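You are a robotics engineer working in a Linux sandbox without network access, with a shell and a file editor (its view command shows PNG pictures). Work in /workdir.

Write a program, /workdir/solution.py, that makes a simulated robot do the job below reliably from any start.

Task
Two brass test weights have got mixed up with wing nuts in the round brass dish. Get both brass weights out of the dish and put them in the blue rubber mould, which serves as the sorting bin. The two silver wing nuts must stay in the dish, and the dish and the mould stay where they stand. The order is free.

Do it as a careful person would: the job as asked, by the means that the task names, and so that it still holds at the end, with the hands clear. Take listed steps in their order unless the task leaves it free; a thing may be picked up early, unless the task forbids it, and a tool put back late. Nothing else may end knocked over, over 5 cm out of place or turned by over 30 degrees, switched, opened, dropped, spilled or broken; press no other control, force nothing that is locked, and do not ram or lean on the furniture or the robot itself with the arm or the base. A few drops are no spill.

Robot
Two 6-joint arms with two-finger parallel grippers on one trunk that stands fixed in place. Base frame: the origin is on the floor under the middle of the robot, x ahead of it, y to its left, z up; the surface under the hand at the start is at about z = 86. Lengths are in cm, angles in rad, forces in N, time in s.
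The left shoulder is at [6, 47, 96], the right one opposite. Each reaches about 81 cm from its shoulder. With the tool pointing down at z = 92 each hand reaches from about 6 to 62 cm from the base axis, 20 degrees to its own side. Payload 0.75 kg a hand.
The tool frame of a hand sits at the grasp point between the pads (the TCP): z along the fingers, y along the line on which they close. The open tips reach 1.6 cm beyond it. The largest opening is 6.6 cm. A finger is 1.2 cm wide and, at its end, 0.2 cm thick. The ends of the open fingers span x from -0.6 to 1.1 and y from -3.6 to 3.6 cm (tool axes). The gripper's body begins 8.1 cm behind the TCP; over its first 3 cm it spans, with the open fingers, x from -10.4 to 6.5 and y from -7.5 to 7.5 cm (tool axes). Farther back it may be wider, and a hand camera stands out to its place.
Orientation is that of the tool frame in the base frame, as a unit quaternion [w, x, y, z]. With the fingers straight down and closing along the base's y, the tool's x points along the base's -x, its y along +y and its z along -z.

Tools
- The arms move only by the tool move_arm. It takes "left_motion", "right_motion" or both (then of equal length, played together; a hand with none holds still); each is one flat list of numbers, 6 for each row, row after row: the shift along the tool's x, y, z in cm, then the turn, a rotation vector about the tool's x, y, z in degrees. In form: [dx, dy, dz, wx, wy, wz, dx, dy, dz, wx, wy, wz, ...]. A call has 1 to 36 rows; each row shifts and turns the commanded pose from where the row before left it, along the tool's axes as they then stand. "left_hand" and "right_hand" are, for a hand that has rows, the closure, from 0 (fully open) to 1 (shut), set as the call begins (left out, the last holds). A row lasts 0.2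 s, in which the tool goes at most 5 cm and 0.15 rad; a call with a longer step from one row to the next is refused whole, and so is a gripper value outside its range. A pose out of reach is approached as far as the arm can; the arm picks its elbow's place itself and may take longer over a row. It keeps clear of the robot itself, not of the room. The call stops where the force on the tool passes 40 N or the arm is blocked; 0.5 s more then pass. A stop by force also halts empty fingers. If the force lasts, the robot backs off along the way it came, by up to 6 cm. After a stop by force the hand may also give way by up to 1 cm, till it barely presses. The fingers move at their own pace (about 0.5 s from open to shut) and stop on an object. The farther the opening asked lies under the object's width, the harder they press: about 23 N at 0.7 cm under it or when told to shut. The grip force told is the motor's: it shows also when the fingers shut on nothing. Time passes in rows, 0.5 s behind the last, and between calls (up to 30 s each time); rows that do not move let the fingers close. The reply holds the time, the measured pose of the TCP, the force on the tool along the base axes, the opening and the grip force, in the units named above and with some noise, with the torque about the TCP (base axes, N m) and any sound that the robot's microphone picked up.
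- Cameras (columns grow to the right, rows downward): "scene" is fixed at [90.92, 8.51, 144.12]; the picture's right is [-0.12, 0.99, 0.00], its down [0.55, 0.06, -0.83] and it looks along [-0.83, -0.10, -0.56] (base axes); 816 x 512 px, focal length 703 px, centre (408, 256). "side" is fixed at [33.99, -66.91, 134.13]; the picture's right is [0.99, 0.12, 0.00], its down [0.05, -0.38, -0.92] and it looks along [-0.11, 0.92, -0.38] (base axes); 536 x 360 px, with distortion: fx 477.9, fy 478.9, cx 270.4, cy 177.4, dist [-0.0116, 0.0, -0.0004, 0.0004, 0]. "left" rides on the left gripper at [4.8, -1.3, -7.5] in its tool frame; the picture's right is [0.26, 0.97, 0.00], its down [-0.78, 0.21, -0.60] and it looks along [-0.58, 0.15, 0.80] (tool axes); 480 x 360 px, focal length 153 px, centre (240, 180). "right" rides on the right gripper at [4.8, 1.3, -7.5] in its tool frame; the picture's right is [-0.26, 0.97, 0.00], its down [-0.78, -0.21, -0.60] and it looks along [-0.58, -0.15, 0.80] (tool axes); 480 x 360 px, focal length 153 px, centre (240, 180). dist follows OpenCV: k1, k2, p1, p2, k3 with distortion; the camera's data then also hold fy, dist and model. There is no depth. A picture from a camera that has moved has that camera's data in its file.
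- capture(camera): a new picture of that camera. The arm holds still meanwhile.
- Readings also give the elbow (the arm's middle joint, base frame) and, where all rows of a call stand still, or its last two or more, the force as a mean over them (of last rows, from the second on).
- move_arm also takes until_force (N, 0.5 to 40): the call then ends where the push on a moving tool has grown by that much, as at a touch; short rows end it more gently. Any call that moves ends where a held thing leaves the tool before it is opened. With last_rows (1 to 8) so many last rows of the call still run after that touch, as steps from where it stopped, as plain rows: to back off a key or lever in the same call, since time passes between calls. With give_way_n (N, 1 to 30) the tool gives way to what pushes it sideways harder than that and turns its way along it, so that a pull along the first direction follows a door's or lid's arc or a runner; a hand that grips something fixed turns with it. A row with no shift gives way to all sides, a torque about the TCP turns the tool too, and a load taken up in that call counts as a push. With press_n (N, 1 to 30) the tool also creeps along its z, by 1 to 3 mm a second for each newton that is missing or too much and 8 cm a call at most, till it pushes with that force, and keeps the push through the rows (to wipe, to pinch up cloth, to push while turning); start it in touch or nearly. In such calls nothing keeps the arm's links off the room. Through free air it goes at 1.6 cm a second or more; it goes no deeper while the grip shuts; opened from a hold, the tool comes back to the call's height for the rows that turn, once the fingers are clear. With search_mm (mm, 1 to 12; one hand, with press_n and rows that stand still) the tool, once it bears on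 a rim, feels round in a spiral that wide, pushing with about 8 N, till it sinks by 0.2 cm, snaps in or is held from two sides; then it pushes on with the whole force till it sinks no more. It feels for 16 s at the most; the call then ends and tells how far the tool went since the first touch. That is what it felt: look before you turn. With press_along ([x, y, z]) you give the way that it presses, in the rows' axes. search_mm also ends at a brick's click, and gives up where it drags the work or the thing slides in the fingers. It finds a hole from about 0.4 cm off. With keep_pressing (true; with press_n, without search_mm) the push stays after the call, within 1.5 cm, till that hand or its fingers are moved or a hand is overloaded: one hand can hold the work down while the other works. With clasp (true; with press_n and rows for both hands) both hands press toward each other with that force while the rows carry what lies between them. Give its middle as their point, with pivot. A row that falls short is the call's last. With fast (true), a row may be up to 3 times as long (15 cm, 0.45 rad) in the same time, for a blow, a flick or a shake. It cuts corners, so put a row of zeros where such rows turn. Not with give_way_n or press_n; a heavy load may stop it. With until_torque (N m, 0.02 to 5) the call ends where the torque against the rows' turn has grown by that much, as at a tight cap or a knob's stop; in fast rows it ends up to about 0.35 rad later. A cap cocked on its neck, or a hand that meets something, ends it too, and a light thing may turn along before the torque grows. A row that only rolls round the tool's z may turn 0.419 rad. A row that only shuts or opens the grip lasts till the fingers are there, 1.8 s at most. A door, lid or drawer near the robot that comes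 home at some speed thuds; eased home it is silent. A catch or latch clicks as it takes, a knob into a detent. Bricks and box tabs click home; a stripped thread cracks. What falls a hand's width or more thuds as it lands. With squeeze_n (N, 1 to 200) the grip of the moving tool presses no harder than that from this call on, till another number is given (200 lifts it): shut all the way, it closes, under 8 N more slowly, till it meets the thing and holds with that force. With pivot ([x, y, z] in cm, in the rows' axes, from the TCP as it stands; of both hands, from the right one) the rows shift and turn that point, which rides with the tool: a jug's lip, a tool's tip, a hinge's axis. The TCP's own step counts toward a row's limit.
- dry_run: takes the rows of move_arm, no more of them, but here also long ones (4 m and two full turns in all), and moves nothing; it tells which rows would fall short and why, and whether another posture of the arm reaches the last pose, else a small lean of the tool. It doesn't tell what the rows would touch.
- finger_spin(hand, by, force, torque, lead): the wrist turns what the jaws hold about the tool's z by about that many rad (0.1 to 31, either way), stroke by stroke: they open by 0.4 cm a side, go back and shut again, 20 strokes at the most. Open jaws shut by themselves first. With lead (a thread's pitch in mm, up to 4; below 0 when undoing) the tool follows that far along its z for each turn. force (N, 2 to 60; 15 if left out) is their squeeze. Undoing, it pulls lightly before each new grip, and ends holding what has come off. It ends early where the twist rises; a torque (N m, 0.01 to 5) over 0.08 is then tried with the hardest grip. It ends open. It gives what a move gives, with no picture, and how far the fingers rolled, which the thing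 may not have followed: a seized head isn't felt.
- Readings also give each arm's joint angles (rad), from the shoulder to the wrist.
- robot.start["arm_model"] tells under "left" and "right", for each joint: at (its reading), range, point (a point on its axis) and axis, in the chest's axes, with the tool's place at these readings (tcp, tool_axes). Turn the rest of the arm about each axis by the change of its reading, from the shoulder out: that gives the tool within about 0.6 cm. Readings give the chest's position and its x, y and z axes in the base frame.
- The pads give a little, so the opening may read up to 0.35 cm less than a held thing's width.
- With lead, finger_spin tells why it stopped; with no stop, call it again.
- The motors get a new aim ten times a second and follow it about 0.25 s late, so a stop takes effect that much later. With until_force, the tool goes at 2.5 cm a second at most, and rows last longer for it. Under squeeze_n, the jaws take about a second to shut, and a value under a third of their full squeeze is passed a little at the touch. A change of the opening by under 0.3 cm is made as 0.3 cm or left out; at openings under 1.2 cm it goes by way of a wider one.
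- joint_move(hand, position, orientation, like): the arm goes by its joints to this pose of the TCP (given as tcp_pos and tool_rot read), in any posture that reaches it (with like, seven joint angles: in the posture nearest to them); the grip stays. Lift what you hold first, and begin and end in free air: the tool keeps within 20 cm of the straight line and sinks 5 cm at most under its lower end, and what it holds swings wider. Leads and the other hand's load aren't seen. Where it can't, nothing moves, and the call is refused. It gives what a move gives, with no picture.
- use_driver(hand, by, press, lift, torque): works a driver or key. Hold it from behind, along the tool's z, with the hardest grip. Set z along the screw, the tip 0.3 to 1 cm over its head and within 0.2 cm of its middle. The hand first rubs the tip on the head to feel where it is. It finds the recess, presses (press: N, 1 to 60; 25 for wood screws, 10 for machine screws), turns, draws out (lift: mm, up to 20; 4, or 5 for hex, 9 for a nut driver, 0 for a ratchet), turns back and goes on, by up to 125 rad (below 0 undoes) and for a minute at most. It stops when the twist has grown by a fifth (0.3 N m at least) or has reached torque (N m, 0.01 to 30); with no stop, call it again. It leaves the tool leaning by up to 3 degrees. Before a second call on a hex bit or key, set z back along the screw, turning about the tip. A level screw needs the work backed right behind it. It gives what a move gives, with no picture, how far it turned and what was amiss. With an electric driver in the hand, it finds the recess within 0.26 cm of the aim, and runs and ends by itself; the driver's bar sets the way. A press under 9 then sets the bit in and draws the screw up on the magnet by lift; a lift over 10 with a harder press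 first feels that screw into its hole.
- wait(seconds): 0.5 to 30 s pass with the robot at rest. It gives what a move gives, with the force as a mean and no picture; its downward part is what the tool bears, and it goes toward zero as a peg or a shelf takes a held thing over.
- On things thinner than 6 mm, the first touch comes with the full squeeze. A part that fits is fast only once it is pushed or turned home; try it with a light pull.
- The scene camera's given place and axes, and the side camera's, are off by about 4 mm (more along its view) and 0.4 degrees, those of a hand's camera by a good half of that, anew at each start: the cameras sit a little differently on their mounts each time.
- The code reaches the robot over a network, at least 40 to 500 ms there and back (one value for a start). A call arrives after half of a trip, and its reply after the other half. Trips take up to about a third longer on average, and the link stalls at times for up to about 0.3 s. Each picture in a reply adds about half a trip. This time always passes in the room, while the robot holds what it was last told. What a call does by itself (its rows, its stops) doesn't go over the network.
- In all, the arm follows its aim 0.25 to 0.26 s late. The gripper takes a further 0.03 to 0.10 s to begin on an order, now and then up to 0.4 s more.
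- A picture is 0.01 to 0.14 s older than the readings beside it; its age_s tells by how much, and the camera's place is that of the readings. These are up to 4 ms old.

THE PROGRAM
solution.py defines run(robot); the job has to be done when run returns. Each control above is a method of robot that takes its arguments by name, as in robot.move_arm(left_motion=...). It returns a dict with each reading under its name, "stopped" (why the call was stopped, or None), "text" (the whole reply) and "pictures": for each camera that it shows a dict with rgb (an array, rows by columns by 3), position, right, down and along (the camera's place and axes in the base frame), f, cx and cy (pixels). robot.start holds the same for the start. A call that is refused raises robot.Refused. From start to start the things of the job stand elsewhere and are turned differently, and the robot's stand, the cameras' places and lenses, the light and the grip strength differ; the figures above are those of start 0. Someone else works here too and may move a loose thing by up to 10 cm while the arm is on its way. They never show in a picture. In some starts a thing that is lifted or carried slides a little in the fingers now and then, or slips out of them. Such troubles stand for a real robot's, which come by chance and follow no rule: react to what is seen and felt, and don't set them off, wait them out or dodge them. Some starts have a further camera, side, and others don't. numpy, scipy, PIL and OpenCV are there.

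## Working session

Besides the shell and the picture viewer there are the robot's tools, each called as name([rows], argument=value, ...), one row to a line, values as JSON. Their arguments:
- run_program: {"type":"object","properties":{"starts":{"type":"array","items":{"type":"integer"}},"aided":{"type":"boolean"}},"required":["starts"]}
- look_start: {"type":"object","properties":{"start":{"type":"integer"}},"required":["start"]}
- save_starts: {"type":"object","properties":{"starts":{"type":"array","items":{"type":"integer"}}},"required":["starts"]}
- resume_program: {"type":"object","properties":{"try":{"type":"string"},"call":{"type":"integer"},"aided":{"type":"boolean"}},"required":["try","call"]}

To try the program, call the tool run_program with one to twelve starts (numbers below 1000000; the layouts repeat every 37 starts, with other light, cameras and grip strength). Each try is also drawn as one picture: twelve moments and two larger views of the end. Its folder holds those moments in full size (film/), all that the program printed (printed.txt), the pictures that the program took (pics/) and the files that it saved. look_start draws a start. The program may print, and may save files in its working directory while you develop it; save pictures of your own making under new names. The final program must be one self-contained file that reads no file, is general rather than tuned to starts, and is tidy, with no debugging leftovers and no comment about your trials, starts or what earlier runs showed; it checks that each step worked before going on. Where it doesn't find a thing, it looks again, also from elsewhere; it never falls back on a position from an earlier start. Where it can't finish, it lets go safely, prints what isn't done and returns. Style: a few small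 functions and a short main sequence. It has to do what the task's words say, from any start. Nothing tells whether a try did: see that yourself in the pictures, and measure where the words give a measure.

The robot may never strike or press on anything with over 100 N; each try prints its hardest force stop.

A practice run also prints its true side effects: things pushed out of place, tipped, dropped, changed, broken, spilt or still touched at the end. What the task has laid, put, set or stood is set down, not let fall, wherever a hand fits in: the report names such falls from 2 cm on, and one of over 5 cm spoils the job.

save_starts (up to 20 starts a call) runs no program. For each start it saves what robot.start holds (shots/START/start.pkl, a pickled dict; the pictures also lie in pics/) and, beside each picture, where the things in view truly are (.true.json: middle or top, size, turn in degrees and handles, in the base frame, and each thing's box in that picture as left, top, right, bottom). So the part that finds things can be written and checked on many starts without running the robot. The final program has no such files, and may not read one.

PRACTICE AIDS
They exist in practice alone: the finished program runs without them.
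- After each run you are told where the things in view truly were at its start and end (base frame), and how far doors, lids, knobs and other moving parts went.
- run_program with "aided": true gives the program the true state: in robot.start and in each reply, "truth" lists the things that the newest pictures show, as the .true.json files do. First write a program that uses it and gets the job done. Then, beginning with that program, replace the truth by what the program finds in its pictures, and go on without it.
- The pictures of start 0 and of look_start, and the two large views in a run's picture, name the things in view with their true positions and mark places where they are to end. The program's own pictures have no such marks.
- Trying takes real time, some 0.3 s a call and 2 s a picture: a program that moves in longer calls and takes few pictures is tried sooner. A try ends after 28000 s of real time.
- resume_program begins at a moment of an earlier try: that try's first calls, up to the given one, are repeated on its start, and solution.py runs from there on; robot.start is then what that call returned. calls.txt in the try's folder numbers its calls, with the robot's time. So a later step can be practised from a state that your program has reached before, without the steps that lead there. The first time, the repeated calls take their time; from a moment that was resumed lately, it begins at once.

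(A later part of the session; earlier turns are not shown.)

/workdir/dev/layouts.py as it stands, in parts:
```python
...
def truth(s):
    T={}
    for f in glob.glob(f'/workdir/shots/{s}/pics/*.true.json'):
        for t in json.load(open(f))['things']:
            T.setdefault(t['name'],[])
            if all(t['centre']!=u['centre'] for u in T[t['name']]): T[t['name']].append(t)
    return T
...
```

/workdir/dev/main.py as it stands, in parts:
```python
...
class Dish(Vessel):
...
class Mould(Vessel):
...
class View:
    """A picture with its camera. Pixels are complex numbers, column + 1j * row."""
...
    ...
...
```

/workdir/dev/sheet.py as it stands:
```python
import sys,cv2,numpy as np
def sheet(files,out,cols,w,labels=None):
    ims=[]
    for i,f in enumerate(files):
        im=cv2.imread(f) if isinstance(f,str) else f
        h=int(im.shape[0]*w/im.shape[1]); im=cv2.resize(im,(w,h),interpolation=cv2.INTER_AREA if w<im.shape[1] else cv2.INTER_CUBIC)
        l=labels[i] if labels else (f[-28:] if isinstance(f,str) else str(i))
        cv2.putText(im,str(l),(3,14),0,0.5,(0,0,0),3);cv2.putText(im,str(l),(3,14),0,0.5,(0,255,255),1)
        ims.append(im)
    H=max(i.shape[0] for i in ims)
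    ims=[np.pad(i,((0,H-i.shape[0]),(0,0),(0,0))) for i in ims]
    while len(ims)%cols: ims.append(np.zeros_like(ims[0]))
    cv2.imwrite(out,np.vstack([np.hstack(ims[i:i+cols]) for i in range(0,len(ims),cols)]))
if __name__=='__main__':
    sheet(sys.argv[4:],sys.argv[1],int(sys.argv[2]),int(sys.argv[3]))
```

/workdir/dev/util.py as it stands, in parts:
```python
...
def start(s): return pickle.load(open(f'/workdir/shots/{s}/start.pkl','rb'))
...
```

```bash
        return self.sample(mask * self.clear, self.project(points)) > 0.5

    def trace(self, outline):
        points, steps = outline
        pixels = self.project(points)
        along = self.project(points + 0.01 * steps) - pixels
        return pixels, 1j * np.exp(1j * np.angle(along)), np.minimum(100 * abs(along), 8)

    def edge(self, pixels, normals, blur):
        if blur not in self.blurred:
            field = self.field * self.clear[..., None]
            self.blurred[blur] = cv2.GaussianBlur(field, (0, 0), blur) * (1 + blur ** 2 / 2) ** 0.5
        field, doubled = self.sample(self.blurred[blur], pixels), normals ** 2
        return field[..., 0] * doubled.real + field[..., 1] * doubled.imag

    def match(self, outline, blur, least):
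        """Mean edge strength along an outline, marked down where under the least share of it is in view."""
        pixels, normals, lengths = self.trace(outline)
        seen = lengths * self.sample(self.clear, pixels)
        total = dot(np.minimum(self.edge(pixels, normals, blur), 1.2), seen)
        return total / np.maximum(seen.sum(-1), least * lengths.sum(-1) + 1)


def likely_poses(view, outline, poses, blur, spacing, least):
    parts = np.array_split(poses, len(poses) // 1000 + 1)
    values = np.concatenate([view.match(outline(part, view.eye), blur, least) for part in parts])
    found = []
    while len(found) < 16 and np.isfinite(values.max()):
        found.append(poses[values.argmax()])
        values[np.linalg.norm(poses - found[-1], axis=1) < spacing] = -np.inf
    return np.array(found)


def align(view, outline, guesses, spread, widest, least):
    """Pull each guess and the view's level onto the nearest edges; give the best level, pose and match."""
    def trace(states):
        seen = view.levelled(states[:, :3])
        return seen.trace(outline(states[:, 3:], seen.eye))

    first = pairs(view.level[None], guesses)
    states, stiffness = first.copy(), 1 / np.square(spread)
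    for width in np.r_[np.geomspace(widest, 1, 4 + int(widest)), 1, 1]:
        pixels, normals, lengths = trace(states)
        offsets = np.linspace(-2, 2, 21) * width
        strength = view.edge(pixels[..., None] + offsets * normals[..., None], normals[..., None], 0.6 if width < 4 else 1.5)
        pull = np.maximum(strength, 0) ** 3 * np.exp(-0.5 * (offsets / width) ** 2)
        shift = dot(pull, offsets) / (pull.sum(-1) + 1e-9)
        trust = lengths / 5 * np.minimum(pull.max(-1), 0.5) / (width ** 2 + 2 * shift ** 2)
        slopes = np.stack([((trace(states + step)[0] - pixels) / normals).real * 1e4
                           for step in 1e-4 * np.eye(len(spread))], 1)
        normal = slopes * trust[:, None] @ slopes.transpose(0, 2, 1) + np.diag(stiffness)
        push = dot(slopes, (trust * shift)[:, None]) - stiffness * (states - first)
        states += np.linalg.solve(normal, push[..., None])[..., 0]
    seen = view.levelled(states[:, :3])
    scores = seen.match(outline(states[:, 3:], seen.eye), 0.6, least)
    return states[scores.argmax(), :3], states[scores.argmax(), 3:], scores.max()


RIGID = np.full(3, 1e-4)


def find_vessel(view, kind, near, reach):
    """The vessel, the view levelled against it and the match; the vessel is None where it isn't seen."""
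    places = disc(near, reach, 0.6)
    mouths = places[:, None] + disc(np.zeros(2), kind.half[1], kind.half[1] / 3)
    places = places[view.shows(view.masks[kind.colour], vec(mouths[..., 0], mouths[..., 1], kind.rim)).mean(1) > 0.15]
    if len(places):
        guesses = likely_poses(view, kind.outline, pairs(places, kind.turns), 5.0, 1.0, 0.4)
        level, pose, score = align(view, kind.outline, guesses, np.r_[view.slack, 2, 2, 0.2][:3 + guesses.shape[1]], 6, 0.4)
        print(f"      {kind.name} {pose} level {level[0]:.2f} {np.degrees(level[1:]).round(1)} score {score:.2f}")  # DBG
        if score > VESSEL_MATCH:
            return kind(pose), view.levelled(level), score
    return None, view, 0.0


def fit_weight(view, size, places, floor, lying):
    radius, body, _ = SIZES[size]
    weight = Weight(size, vec(*places[0], floor), UP)
    middles = vec(*places.T, floor + (radius if lying else body / 2))
    middles = middles[view.shows(1, middles)]
    if len(middles):
        guesses = likely_poses(view, weight.outline, pairs(middles, heading(ring(18)) if lying else UP[None]), 1.5, 0.6, 0.8)
        _, pose, score = align(view, weight.outline, guesses, np.r_[RIGID, 0.5, 0.5, 0.1, [0.2 if lying else 0.02] * 3], 2, 0.8)
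        weight = Weight(size, pose[:3], unit(pose[3:]), score - 0.1 * lying)
    return weight


def find_weights(view, sizes, places, floor):
    """The weights that stand or lie at any of the places, the clearest first."""
    if not len(places) or not sizes:
        return []
    fits = [fit_weight(view, size, places, floor, lying) for size in sizes for lying in (False, True)]
    best = max(fits, key=lambda weight: weight.score)
    print("      weights", [round(float(w.score), 2) for w in fits], best.size, best.middle, best.axis)  # DBG
    if best.score < WEIGHT_MATCH:
        return []
    return [best] + find_weights(view.without(view.cover(best.hull())), [s for s in sizes if s != best.size], places, floor)


def track_weight(view, weight, slack, rise, lean):
    """The weight as this view shows it, close to where it is expected."""
    steps = np.arange(-slack, slack + 0.1, 0.2)
    poses = pairs(weight.middle + grid(steps, steps, (-rise, 0, rise)), weight.axis[None])
    guesses = likely_poses(view, weight.outline, poses, 1.5, 0.3, 0.6)
    _, pose, score = align(view, weight.outline, guesses, np.r_[RIGID, 0.5, 0.5, rise, [lean] * 3], 3, 0.6)
    print(f"      track {weight.size} by {pose[:3] - weight.middle} axis {unit(pose[3:])} score {score:.2f}")  # DBG
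    return Weight(weight.size, pose[:3], unit(pose[3:]), score)


def find_nuts(view):
    """Points on the silver things in a view that shows only the inside of the dish."""
    rows, columns = np.nonzero(cv2.erode(view.masks["silver"] * view.clear, np.ones((2, 2))))
    rays = vec(columns - view.centre.real, rows - view.centre.imag, view.f) @ view.axes
    return np.unique(np.round(at_height(view.eye + rays, view.eye, NUT_TOP - 0.6) * 2) / 2, axis=0)


def bare_wood(view, vessels):
    """The pixels that look like the bench top round the vessels."""
    points = np.concatenate([v.contour(BENCH, -gap) for v in vessels for gap in (3, 5, 7)])
    samples = view.sample(view.light, view.project(points[view.shows(1, points)].reshape(-1, 3))) if view.shows(1, points).any() else np.zeros((0, 3))
    samples = samples[(samples[:, 0] - samples[:, 2] > 0.15) & (samples[:, 0] > 4.8)]
    if len(samples) < 10:
        return np.zeros(view.clear.shape, bool)
    change = cv2.medianBlur(view.light, 5) - np.median(samples, 0)
    return (np.ptp(change, axis=-1) < 0.25) & (change.mean(-1) > -0.5)


def mount_error(view, pos, rot, width):
    """How far a hand camera sits from its given place, told by the fingers' inner edges."""
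    edges = finger_points(width, np.linspace(1.6, -2.0, 12))[:, ::2]
    tips = np.linspace(edges[:, 0, 0], edges[:, 1, 0], 6, axis=1)
    lines = [line[1:-1] for line in (*edges[0], *edges[1], *tips)]

    def outline(shifts, _):
        return join(*[(pos + (line - shifts[:, None]) @ rot.T, rot @ (line[1] - line[0]), True) for line in lines])

    _, shift, score = align(view, outline, grid(*[(-0.2, 0, 0.2)] * 3), np.r_[RIGID, 0.3, 0.3, 0.3], 4, 1)
    return shift if score > 0.6 else np.zeros(3)


# ---------------------------------------------------------------- moving

class Arm:
    """One arm. Its poses are true ones: the readings, corrected by the level from its last picture."""

    def __init__(self, robot, name):
        self.robot, self.name, self.shoulder = robot, name, SHOULDERS[name]
        self.reply, self.level, self.holding = robot.start, np.zeros(3), None
        self.command = self.reading()
        self.mount = mount_error(View(robot.start["pictures"][name]), *self.reading(), self.width)
        self.parked = False

    @property
    def width(self):
        return self.reply[f"{self.name}_gripper_width"]

    def reading(self):
        rot = Rotation.from_quat(np.roll(self.reply[f"{self.name}_tool_rot"], -1)).as_matrix()
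        return np.array(self.reply[f"{self.name}_tcp_pos"], float), rot

    def pose(self):
        pos, rot = self.reading()
        return pos + self.level[0] * UP, tilt_of(self.level) @ rot

    def as_read(self, pos, rot):
        return pos - self.level[0] * UP, tilt_of(self.level).T @ rot

    def bearing(self, point):
        return np.arctan2(point[1] - self.shoulder[1], point[0] - self.shoulder[0])

    def stretch(self, pos, rot):
        pos, rot = self.as_read(pos, rot)
        return np.linalg.norm(pos - HAND_LENGTH * rot[..., 2] - self.shoulder, axis=-1)

    def least_pitch(self, point):
        fits = self.stretch(point, tool_rotation(self.bearing(point), PITCHES)) < ARM_LENGTH - 1
        return max(PITCHES[fits].min(initial=PITCHES[-1]), 0.0)

    def within_reach(self, pos, rot):
        wrist = pos - HAND_LENGTH * rot[:, 2] - self.shoulder
        excess = np.linalg.norm(wrist[:2]) - np.sqrt(ARM_LENGTH ** 2 - wrist[2] ** 2)
        return pos - max(excess, 0) * unit(wrist * [1, 1, 0])

    def view(self):
        view = View(self.robot.capture(camera=self.name)["pictures"][self.name])
        pos, rot = self.reading()
        view.eye, view.pivot, view.slack = view.eye + rot @ self.mount, pos, np.array([0.5, 0.05, 0.05])
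        for finger in finger_points(self.width, FINGER[:, 0]):
            view = view.without(view.cover(pos + finger @ rot.T), 3)
        return view.levelled(self.level)

    def send(self, rows, **options):
        self.reply = self.robot.move_arm(**{f"{self.name}_motion": np.ravel(rows).tolist()}, **options)
        if self.reply["stopped"]:
            self.command = self.reading()
            raise Setback(f"the {self.name} arm stopped: {self.reply['stopped']}")
        if self.holding and self.width < 1.0:
            raise Setback("the weight slipped out")

    def glide(self, pos, rot, step):
        """Take the commanded pose along a straight line."""
        start, turned = self.command
        pos = self.within_reach(pos, rot)
        turn = Rotation.from_matrix(turned.T @ rot).as_rotvec()
        count = int(max(np.linalg.norm(pos - start) / step, np.linalg.norm(turn) / 0.12)) + 1
        frames = turned @ Rotation.from_rotvec(np.arange(count)[:, None] * turn / count).as_matrix()
        rows = np.c_[(pos - start) / count @ frames, np.tile(np.degrees(turn / count), (count, 1))]
        self.command, self.parked = (pos, rot), False
        for first in range(0, count, 36):
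            self.send(rows[first:first + 36])

    def rise(self, z):
        pos, rot = self.command
        if self.pose()[0][2] < z - 0.5:
            self.glide(vec(*pos[:2], z - self.level[0] + SAG), rot, 1.2)

    def travel(self, pos, rot, height):
        """Cross at no less than the height to above the pose."""
        self.rise(height)
        pos, rot = self.as_read(vec(*pos[:2], max(pos[2], height) + SAG), rot)
        self.glide(pos, rot, 2.0 if self.holding else 3.0)

    def settle(self, pos, rot, tolerance, tries=5):
        """Shift the command by what the tool falls short of the pose, till it is there."""
        pos, rot = self.as_read(pos, rot)
        pos = self.within_reach(pos, rot)
        for _ in range(tries):
            at, turned = self.reading()
            turn = Rotation.from_matrix(rot @ turned.T)
            if np.linalg.norm(pos - at) < tolerance and turn.magnitude() < 0.05:
                break
            self.glide(self.command[0] + pos - at, turn.as_matrix() @ self.command[1], 1.0)
        print(f"    settle {_} err {self.reading()[0] - pos} {np.degrees(Rotation.from_matrix(rot @ self.reading()[1].T).magnitude()):.1f} cmd {self.command[0] - pos} z {self.pose()[0][2]:.2f}")  # DBG

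    def grip(self, width):
        self.holding = None
        self.send(np.zeros((3, 6)), **{f"{self.name}_hand": float(np.clip(1 - width / FULL_OPENING, 0, 1))})

    def park(self):
        if not self.parked:
            place = vec(24, 0.7 * self.shoulder[1], 108)
            self.travel(place, tool_rotation(self.bearing(place), 0.0), 103)
            self.parked = True


# ---------------------------------------------------------------- planning

@dataclass
class Choice:
    """A pose of the tool with its opening, and how much speaks against it."""
    cost: float
    pos: np.ndarray
    rot: np.ndarray
    width: float
    pitch: float
    info: object = None  # DBG


class Scene:
    """What has been seen of the bench."""

    def __init__(self):
        self.vessels, self.weights, self.nuts, self.bare = {}, {}, np.zeros((0, 3)), {}

    def vessel_at(self, point):
        return next((vessel for vessel in self.vessels.values() if vessel.outside(point) < 0), None)

    def floor_at(self, point):
        vessel = self.vessel_at(point)
        return vessel.floor if vessel else BENCH

    def is_sorted(self, size):
        return size in self.weights and self.vessel_at(self.weights[size].middle) is self.vessels[Mould]

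    def update(self, vessel):
        """Take a vessel's new pose; what was in it goes along."""
        old = self.vessels.get(type(vessel), vessel)
        shift = vessel.middle - old.middle
        self.weights = {size: w.moved(shift) if old.outside(w.middle) < 0 else w for size, w in self.weights.items()}
        if isinstance(vessel, Dish):
            self.nuts = self.nuts + shift
        self.vessels[type(vessel)] = vessel

    def remember_bare(self, name, view):
        wood = bare_wood(view, self.vessels.values())
        self.bare[name] = view, wood, wood | np.any([view.cover(v.hull()) for v in self.vessels.values()], 0)

    def seen_bare(self, points):
        return np.any([view.shows(wood, points) for view, wood, _ in self.bare.values()], 0)

    def seen_free(self, points):
        return np.any([view.shows(low, points) for view, _, low in self.bare.values()], 0)

    def only(self, view, vessel):
        """The view cut down to the inside of a vessel or, for None, to the open bench."""
        if vessel:
            return view.without(~view.cover(vessel.contour(vessel.rim, vessel.wall + 0.15)), 1)
        return view.without(np.any([view.cover(v.hull()) for v in self.vessels.values()], 0), 1)

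    def clearance(self, points, target, size):
        """The least gap between each set of points and everything but the weight of this size."""
        z = points[..., 2]
        gaps = [z - self.floor_at(target) + 0.4]
        for vessel in self.vessels.values():
            outside = vessel.outside(points)
            gaps.append(np.maximum(-outside - vessel.wall if vessel.outside(target) < 0 else outside, z - vessel.rim))
        posts = [(nut, 0.35, NUT_TOP) for nut in self.nuts if apart(nut, target) < 6]
        for other in self.weights.values():
            if other.size != size and apart(other.middle, target) < 9:
                radius, body, height = SIZES[other.size]
                for along, wide in ((-0.3 * body, radius), (0.3 * body, radius), (height - body / 2 - 0.3, 0.5)):
                    place = other.middle + along * other.axis
                    posts.append((place, wide, place[2] + 0.3 * body * other.axis[2] + wide * (1 - other.axis[2])))
        gaps += [np.maximum(apart(points, place) - radius, z - top) for place, radius, top in posts]
        return np.min(gaps, axis=(0, 2))

    def choices(self, arm, size, target, pos, turns, width, extra, load=np.zeros((0, 3))):
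        """The best of the tool poses at each pitch; turns holds their yaws and pitches."""
        rot = tool_rotation(*turns.T)
        stretch = arm.stretch(pos, rot)
        cost = (extra + (turns[:, 1] / 0.45) ** 2 + 0.2 * (turns[:, 0] - arm.bearing(target)) ** 2
                + 0.5 * np.maximum(stretch - ARM_LENGTH + 2, 0) ** 2)
        index = np.nonzero((stretch < ARM_LENGTH - 0.4) & (cost < 40))[0][:30000]
        if not len(index):
            return []
        pos, rot, turns, cost = pos[index], rot[index], turns[index], cost[index]
        shape = np.r_[HAND_BODY, finger_points(width, np.arange(1.6, -5.5, -0.5)).reshape(-1, 3), load]
        points = pos[:, None] + shape @ rot.transpose(0, 2, 1)
        gap = self.clearance(points, target, size)
        body = points[:, :len(HAND_BODY)]
        unseen = (~self.seen_free(body) * np.clip(BENCH + 14 - body[..., 2], 0, 2)).sum(1)
        cost = cost + 10 * np.maximum(0.8 - gap, 0) ** 2 + np.minimum(0.4 * unseen, 4)
        best = [np.where(turns[:, 1] == pitch, cost, np.inf).argmin() for pitch in np.unique(turns[:, 1])]
        return sorted((Choice(cost[i], pos[i], rot[i], width, turns[i, 1]
                              , f"{arm.name} cost {cost[i]:.1f} yaw {np.degrees(turns[i, 0] - arm.bearing(target)):.0f} pitch {np.degrees(turns[i, 1]):.0f} gap {gap[i]:.2f} unseen {unseen[i]:.1f} stretch {arm.stretch(pos[i], rot[i]):.1f} pos {pos[i]}"  # DBG
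                              ) for i in best), key=lambda choice: choice.cost)


def grasps(scene, arm, weight):
    """Ways to take a weight round its body or, where it lies, also by its two ends."""
    radius, body, height = SIZES[weight.size]
    bearing = arm.bearing(weight.middle)
    if weight.upright:
        ways = [(bearing + np.radians(np.arange(-90, 91, 7.5)), weight.middle + 0.3 * UP, 2 * radius, 0)]
    else:
        along = np.arctan2(weight.axis[1], weight.axis[0]) - bearing
        ways = [([bearing + (along + np.pi / 2) % np.pi - np.pi / 2], weight.middle + 0.1 * UP, 2 * radius, 0),
                ([bearing + along % np.pi - np.pi / 2], weight.middle + (height - body) / 2 * weight.axis, height, 3)]
    found = []
    for yaws, point, span, extra in ways:
        turns = grid(yaws, PITCHES)
        pos = point - tool_rotation(*turns.T) @ GRIP_POINT
        for play in (1.6, 1.1):
            found += scene.choices(arm, weight.size, weight.middle, pos, turns, span + play, extra + 2 * (1.6 - play))
    return sorted(found, key=lambda choice: choice.cost)


def in_hand(weight, pos, rot):
    return weight.moved(-rot.T @ pos, rot.T)


def set_downs(scene, arm, held, span, spots):
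    """Ways to set a held weight down at one of the spots; one that stood is kept upright."""
    target = spots[0]
    turns = grid(arm.bearing(target) + np.radians(np.arange(-90, 91, 10)), PITCHES)
    rot = tool_rotation(*turns.T)
    lean = np.arccos(np.clip(rot[:, 2] @ held.axis, -1, 1)) if held.axis[2] < -0.4 else 0 * turns[:, 0]
    turns, rot, lean = turns[lean < 0.45], rot[lean < 0.45], lean[lean < 0.45]
    offsets = rot @ held.middle
    offsets[:, 2] = (rot[:, 2] @ held.hull().T).min(1)
    pos = (spots[:, None] - offsets).reshape(-1, 3)
    extra = (3 * (spots[:, 2:] - scene.floor_at(target)) + (lean / 0.14) ** 2).ravel()
    load = held.hull()[12:]
    return scene.choices(arm, held.size, target, pos, np.tile(turns, (len(spots), 1)), span + 0.9, extra, load)


def mould_spots(scene):
    """Places on the mould's floor, and just over it, that leave room for another weight."""
    mould = scene.vessels[Mould]
    spots = grid((2, -2, 2.6, -2.6, 3.3, -3.3, 4, -4), (0, -0.6, 0.6), (0, 0.7))
    return mould.middle + spots @ np.r_[mould.axes, [UP]]


def handover_spot(scene, arms):
    """A bare place on the bench that both arms reach well, or None."""
    spots = grid(np.arange(24, 62, 1.5), np.arange(-24, 25, 1.5), [BENCH])
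    around = vec(*disc(np.zeros(2), 7, 1).T, 0)
    bare = scene.seen_bare(spots[:, None] + around)
    room = np.where(bare, 7, np.linalg.norm(around, axis=1)).min(1)
    gap = np.min([vessel.outside(spots) for vessel in scene.vessels.values()], 0)
    reach = np.max([apart(spots, arm.shoulder) for arm in arms], 0)
    cost = (np.maximum(reach - 58, 0) / 6) ** 2 + 0.3 * (7 - room) ** 2 + 0.3 * np.maximum(7 - gap, 0) ** 2
    cost[(room < 3) | (gap < 3.5)] = np.inf
    print(f"    handover {spots[cost.argmin()]} cost {cost.min():.1f} room {room[cost.argmin()]:.1f} gap {gap[cost.argmin()]:.1f}")  # DBG
    return spots[cost.argmin()] if np.isfinite(cost.min()) else None


def best_route(scene, arm, weight, spots):
    """The cost and the grasp of the best way for this arm to bring the weight to one of the spots."""
    best, tried = (np.inf, None), set()
    for grasp in grasps(scene, arm, weight):
        if grasp.cost < best[0] and grasp.pitch not in tried:
            tried.add(grasp.pitch)
            ways = set_downs(scene, arm, in_hand(weight, grasp.pos, grasp.rot), 2 * SIZES[weight.size][0], spots)
            if ways and grasp.cost + ways[0].cost < best[0]:
                best = grasp.cost + ways[0].cost, grasp
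                grasp.info += "\n         -> " + ways[0].info  # DBG
    return best


def plan(scene, arms, weight):
    """The arm, its grasp and, where the other arm has to take over, the spot on the bench for that."""
    routes = [(*best_route(scene, arm, weight, mould_spots(scene)), arm, None) for arm in arms]
    spot = handover_spot(scene, arms) if min(route[0] for route in routes) > 6 else None
    if spot is not None and apart(spot, weight.middle) > 4:
        standing = Weight(weight.size, spot + SIZES[weight.size][1] / 2 * UP, UP)
        for giver, taker in (arms, arms[::-1]):
            cost, grasp = best_route(scene, giver, weight, spot[None])
            routes.append((cost + best_route(scene, taker, standing, mould_spots(scene))[0] + 2, grasp, giver, spot))
    cost, grasp, arm, spot = min(routes, key=lambda route: route[0])
    print("    routes", [round(float(r[0]), 1) for r in routes], "spot", spot, "\n        ", grasp and grasp.info)  # DBG
    if not np.isfinite(cost):
        raise Setback(f"no arm can bring the {weight.size} weight to the mould")
    return arm, grasp, spot


# ---------------------------------------------------------------- the job

class Job:
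    def __init__(self, robot):
        self.robot, self.scene = robot, Scene()
        self.arms = [Arm(robot, name) for name in SHOULDERS]
        self.cameras = [name for name in robot.start["pictures"] if name not in SHOULDERS]
        self.lost_at = None

    def nearest_arm(self, point):
        return min(self.arms, key=lambda arm: apart(arm.shoulder, point))

    def take_turn(self, arm):
        for other in self.arms:
            if other is not arm:
                other.park()

    def fixed_views(self):
        self.take_turn(None)
        return {name: View(self.robot.capture(camera=name)["pictures"][name]) for name in self.cameras}

    def survey(self):
        """Find the dish and the mould with the fixed cameras."""
        views = self.fixed_views()
        for kind in (Dish, Mould):
            for view in views.values():
                vessel, _, score = find_vessel(view, kind, WORK_MIDDLE, WORK_RADIUS)
                if vessel:
                    self.scene.update(vessel)
                    break
            else:
                raise Setback(f"the {kind.name} is not in sight")
        for name, view in views.items():
            self.scene.remember_bare(name, view)
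        return views

    def overlook(self, arm, point, side=0.0):
        """Bring the hand's camera to where it looks down on the point, from the given side."""
        self.take_turn(arm)
        yaw = arm.bearing(point) + side
        pos = vec(*point[:2], BENCH + 13) - 4 * heading(yaw)
        rot = tool_rotation(yaw, min(max(arm.least_pitch(pos), 0.15), 0.5))
        arm.travel(pos, rot, BENCH + (17 if arm.parked else 9.5))
        arm.settle(pos, rot, 1.5, 2)

    def look(self, arm, kind, reach):
        """A hand picture levelled against a vessel, whose pose is renewed from it."""
        vessel, view, _ = find_vessel(arm.view(), kind, self.scene.vessels[kind].middle, reach)
        if vessel is None:
            raise Setback(f"the {kind.name} is no longer where it was")
        self.scene.update(vessel)
        arm.level = view.level
        LOG.append((kind.name, {k: v for k, v in view.__dict__.items() if k in ("rgb", "f", "centre", "eye", "axes", "pivot", "level")}, arm.name, arm.pose(), arm.width, vessel.pose))  # DBG
        return view

    def inspect(self, arm, kind, side=0.0):
        """See what is in a vessel."""
        print(f"  inspect {kind.name} {arm.name} {side}")  # DBG
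        scene = self.scene
        for _ in range(3):
            expected = scene.vessels[kind].middle
            self.overlook(arm, expected, side)
            view = self.look(arm, kind, 13)
            vessel = scene.vessels[kind]
            if apart(vessel.middle, expected) < 3:
                break
        scene.remember_bare(kind.name, view)
        view = scene.only(view, vessel)
        if kind is Dish:
            scene.nuts = find_nuts(view)
            view = view.without(view.masks["silver"])
        scene.weights = {size: w for size, w in scene.weights.items() if vessel.outside(w.middle) > 0}
        places = disc(vessel.middle, 6, 0.33)
        sizes = [size for size in SIZES if size not in scene.weights]
        for weight in find_weights(view, sizes, places[vessel.outside(places) < -vessel.wall - 0.9], vessel.floor):
            scene.weights[weight.size] = weight

    def follow(self, arm, weight):
        """The weight in a new hand picture."""
        vessel = self.scene.vessel_at(weight.middle)
        view = self.look(arm, type(vessel), 2.5) if vessel else arm.view()
        expected = self.scene.weights[weight.size]
        view = self.scene.only(view, self.scene.vessel_at(expected.middle))
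        seen = track_weight(view, expected, 0.6 if vessel else 1.6, 0.1 if vessel else 0.3, 0.02 if weight.upright else 0.1)
        if seen.score < WEIGHT_MATCH - 0.1 or apart(seen.middle, weight.middle) > 2.5:
            raise Setback(f"the {weight.size} weight is no longer where it was")
        self.scene.weights[weight.size] = seen
        return seen

    def pick(self, arm, weight, grasp):
        self.take_turn(arm)
        offset = grasp.pos - weight.middle
        arm.grip(grasp.width)
        arm.travel(grasp.pos + HOVER * UP, grasp.rot, BENCH + (17 if arm.parked else 9.5))
        for height in (HOVER, 3.0, 1.0, 0.0):
            arm.settle(weight.middle + offset + height * UP, grasp.rot, 0.15 + 0.1 * height)
            weight = self.follow(arm, weight)
        miss = arm.pose()[0] - weight.middle - offset
        print(f"    miss {miss}")  # DBG
        if np.linalg.norm(miss) > 0.6:
            raise Setback("the fingers did not get round the weight")
        held = in_hand(weight, *arm.pose())
        arm.grip(0)
        print(f"    gripped {arm.width} held {held.middle} {held.axis}")  # DBG
        del self.scene.weights[weight.size]
        if not 2 * SIZES[weight.size][0] - 0.6 < arm.width < grasp.width - 0.5:
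            arm.grip(grasp.width)
            raise Setback("the grip missed the weight's body")
        arm.holding = held.moved([0, -held.middle[1], 0])
        arm.rise(grasp.pos[2] + HOVER + 0.5)

    def check_hold(self, arm, view):
        """See how the weight sits in the fingers."""
        pos, rot = arm.pose()
        seen = track_weight(view, arm.holding.moved(pos, rot), 0.4, 0.3, 0.15)
        if seen.score > WEIGHT_MATCH:
            arm.holding = in_hand(seen, pos, rot)
        print(f"    hold {arm.holding.middle} {arm.holding.axis} width {arm.width}")  # DBG

    def put(self, arm, spot):
        """Set the held weight down in the mould or at a spot on the bench."""
        scene = self.scene
        for height in (HOVER + 1, HOVER, 3.0, 0.0):
            if height >= HOVER:
                ways = set_downs(scene, arm, arm.holding, arm.width + 0.1, mould_spots(scene) if spot is None else spot[None])
                if not ways:
                    raise Setback("the place is out of reach")
                way, anchor = ways[0], scene.vessels[Mould].middle
                print("    put", way.info)  # DBG
            pos = way.pos + (scene.vessels[Mould].middle - anchor if spot is None else 0)
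            if height > HOVER:
                arm.travel(pos + height * UP, way.rot, pos[2] + HOVER + 0.5)
            arm.settle(pos + height * UP, way.rot, 0.15 + 0.1 * height, 3)
            view = self.look(arm, Mould, 13 if height > HOVER else 2.5) if spot is None else arm.view()
            self.check_hold(arm, view)
        weight = arm.holding.moved(*arm.pose())
        print(f"    release at {weight.middle} {weight.axis} low {weight.hull()[:, 2].min():.2f}")  # DBG
        arm.grip(way.width)
        arm.rise(pos[2] + HOVER + 0.5)
        scene.weights[weight.size] = Weight(weight.size, vec(*weight.middle[:2], scene.floor_at(weight.middle) + SIZES[weight.size][1] / 2), UP)
        if spot is None:
            self.inspect(arm, Mould)


def run(robot):
    job = Job(robot)
    try:  # DBG
        job.survey()
        job.inspect(job.nearest_arm(job.scene.vessels[Dish].middle), Dish)
        for _ in range(5):
            todo = [w for w in job.scene.weights.values() if not job.scene.is_sorted(w.size)]
            if not todo:
                break
            weight = max(todo, key=lambda w: job.scene.vessel_at(w.middle) is None)
            print(f"TRIP {weight.size} t={job.arms[0].reply['clock']},{job.arms[1].reply['clock']}")  # DBG
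            arm, grasp, spot = plan(job.scene, job.arms, weight)
            job.pick(arm, weight, grasp)
            job.put(arm, spot)
    except Setback as e:  # DBG
        print("SETBACK", e)  # DBG
    job.fixed_views()
    print("END", {s: job.scene.is_sorted(s) for s in SIZES})  # DBG
    pickle.dump(LOG, open("log.pkl", "wb"))  # DBG
E
cp main.py ../solution.py
cat > t8.py <<'E'
from util import *
import main as M, time, sys
from main import *
class Fake:
    def __init__(s,st): s.start=st
for s in range(37):
    st=start(s);T=truth(s);sc=Scene();arms=[Arm(Fake(st),n) for n in SHOULDERS]
    W={k:np.array(T[n][0]['centre'][:2]) for k,n in(('large','large test weight'),('small','middle test weight'))}
    c=(W['large']+W['small'])/2;B=np.r_[T['soap mould'][0]['centre'][:2],np.radians(T['soap mould'][0]['yaw'])]
    sc.update(Dish(c));sc.update(Mould(B));y=np.radians(T['large test weight'][0]['yaw'])
    sc.nuts=np.array([np.r_[n['centre'][:2],87.5]+k*heading(y) for n in T['wing nut'] for k in np.linspace(-1.5,1.5,7)])
    sc.weights={k:Weight(k,np.r_[W[k],86.4+SIZES[k][1]/2],UP) for k in W}
    for n in('scene','side'): sc.remember_bare(n,View(st['pictures'][n]))
    if len(sys.argv)>1 and str(s) not in sys.argv[1:]: continue
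    for k in W:
        t=time.time();print(s,k,end='')
        try: plan(sc,arms,sc.weights[k])
        except Setback as e: print(e)
E
time python3 t8.py 0 1 7 10 24 32
```

```text
0 large    handover [51.  0. 86.] cost 1.4 room 6.7 gap 6.9
    routes [9.9, 37.9, 25.5, 22.0] spot None 
         left cost 5.2 yaw -45 pitch 25 gap 0.50 unseen 4.0 stretch 58.9 pos [36.64 -8.65 88.87]
         -> left cost 4.7 yaw -40 pitch 20 gap 0.45 unseen 6.1 stretch 43.2 pos [39.6  14.78 89.09]
0 small    handover [51.  0. 86.] cost 1.4 room 6.7 gap 6.9
    routes [13.4, 19.0, 31.1, 9.8] spot [51.  0. 86.] 
         right cost 0.6 yaw -15 pitch 20 gap 0.86 unseen 0.0 stretch 50.0 pos [41.24 -4.44 88.68]
         -> right cost 1.3 yaw 0 pitch 25 gap 0.78 unseen 0.0 stretch 57.4 pos [50.88 -0.13 88.36]
1 large    handover [45.  0. 86.] cost 0.3 room 7.0 gap 7.6
    routes [78.7, 58.6, 112.5, 26.8] spot [45.  0. 86.] 
         right cost 6.7 yaw -7 pitch 0 gap 0.39 unseen 22.0 stretch 48.4 pos [ 40.91 -16.06  88.85]
         -> right cost 6.4 yaw 0 pitch 10 gap 1.36 unseen 18.0 stretch 59.0 pos [45.02  0.03 88.68]
1 small    handover [45.  0. 86.] cost 0.3 room 7.0 gap 7.6
    routes [65.8, 33.4, 100.3, 20.5] spot [45.  0. 86.] 
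         right cost 1.9 yaw -7 pitch 15 gap 0.83 unseen 4.0 stretch 49.2 pos [ 46.01 -12.5   88.68]
         -> right cost 4.3 yaw 0 pitch 15 gap 0.92 unseen 20.0 stretch 57.1 pos [45.01  0.01 88.28]
7 large    handover [40.5  0.  86. ] cost 0.0 room 7.0 gap 14.9
    routes [inf, 43.5, inf, 51.2] spot None 
         right cost 14.5 yaw 8 pitch 15 gap -0.39 unseen 0.0 stretch 56.5 pos [ 61.01 -22.3   88.88]
         -> right cost 29.0 yaw -10 pitch 40 gap -0.37 unseen 0.0 stretch 59.3 pos [59.78 -0.35 90.  ]
7 small    handover [40.5  0.  86. ] cost 0.0 room 7.0 gap 14.9
    routes [inf, 25.4, inf, 43.3] spot None 
         right cost 1.6 yaw 0 pitch 30 gap 0.63 unseen 0.0 stretch 57.2 pos [ 65.89 -18.6   88.65]
         -> right cost 23.8 yaw -10 pitch 40 gap -0.49 unseen 0.0 stretch 59.3 pos [59.84 -0.32 89.57]
10 large    handover [37.5 -1.5 86. ] cost 0.0 room 7.0 gap 11.2
    routes [inf, 49.0, inf, 39.6] spot [37.5 -1.5 86. ] 
         right cost 26.2 yaw 7 pitch 25 gap -0.76 unseen 0.0 stretch 57.9 pos [59.49 -9.6  88.87]
         -> right cost 4.2 yaw 90 pitch 30 gap 1.15 unseen 5.0 stretch 57.1 pos [37.71 -1.65 88.56]
10 small    handover [37.5 -1.5 86. ] cost 0.0 room 7.0 gap 11.2
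    routes [inf, 55.6, inf, 45.6] spot [37.5 -1.5 86. ] 
         right cost 31.9 yaw 0 pitch 40 gap -0.90 unseen 0.0 stretch 59.0 pos [63.89 -5.33 88.6 ]
         -> right cost 3.9 yaw 90 pitch 45 gap 0.92 unseen 0.0 stretch 57.6 pos [37.9  -1.78 88.25]
24 large    routes [2.5, inf] spot None 
         left cost 0.8 yaw 90 pitch -15 gap 0.81 unseen 0.0 stretch 57.8 pos [42.07  3.8  88.75]
         -> left cost 1.7 yaw -70 pitch -15 gap 0.48 unseen 0.0 stretch 53.8 pos [50.04 22.09 88.85]
24 small    routes [2.2, inf] spot None 
         left cost 0.8 yaw -90 pitch -10 gap 0.69 unseen 0.0 stretch 57.5 pos [46.02  7.71 88.59]
         -> left cost 1.4 yaw -60 pitch -5 gap 0.52 unseen 0.0 stretch 49.6 pos [46.14 22.54 88.82]
32 large    handover [30.  -4.5 86. ] cost 0.0 room 7.0 gap 21.1
    routes [305.0, 47.3, 317.0, 25.8] spot [30.  -4.5 86. ] 
         right cost 20.1 yaw 7 pitch 20 gap -0.53 unseen 0.0 stretch 59.0 pos [58.65 -9.55 88.88]
         -> right cost 1.6 yaw 40 pitch 20 gap 1.09 unseen 2.1 stretch 45.2 pos [30.01 -4.57 88.48]
32 small    handover [30.  -4.5 86. ] cost 0.0 room 7.0 gap 21.1
    routes [inf, 54.9, inf, 37.6] spot [30.  -4.5 86. ] 
         right cost 31.3 yaw 0 pitch 40 gap -0.90 unseen 0.0 stretch 58.3 pos [62.99 -5.33 88.6 ]
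         -> right cost 2.3 yaw 30 pitch 35 gap 0.92 unseen 0.0 stretch 40.0 pos [30.   -4.79 88.32]
real	0m48.168s
user	0m44.865s
sys	0m3.602s
```

```bash
cd /workdir/dev; cat > v6.py <<'E'
from util import *
from main import *
ims=[]
for s in (0,1,5,10,21,33):
    st=start(s);T=truth(s);sc=Scene()
    W={k:np.array(T[n][0]['centre'][:2]) for k,n in(('large','large test weight'),('small','middle test weight'))}
    c=(W['large']+W['small'])/2;B=np.r_[T['soap mould'][0]['centre'][:2],np.radians(T['soap mould'][0]['yaw'])]
    sc.update(Dish(c));sc.update(Mould(B))
    for n in('scene','side','right'):
        v=View(st['pictures'][n]);w=bare_wood(v,sc.vessels.values());im=v.rgb[:,:,::-1].copy();im[w]=im[w]*0.5+[0,127,0];ims.append(cv2.resize(im,(600,380)))
sheet(ims,'a.png',3,500)
E
python3 v6.py
```

```text
(no output)
```

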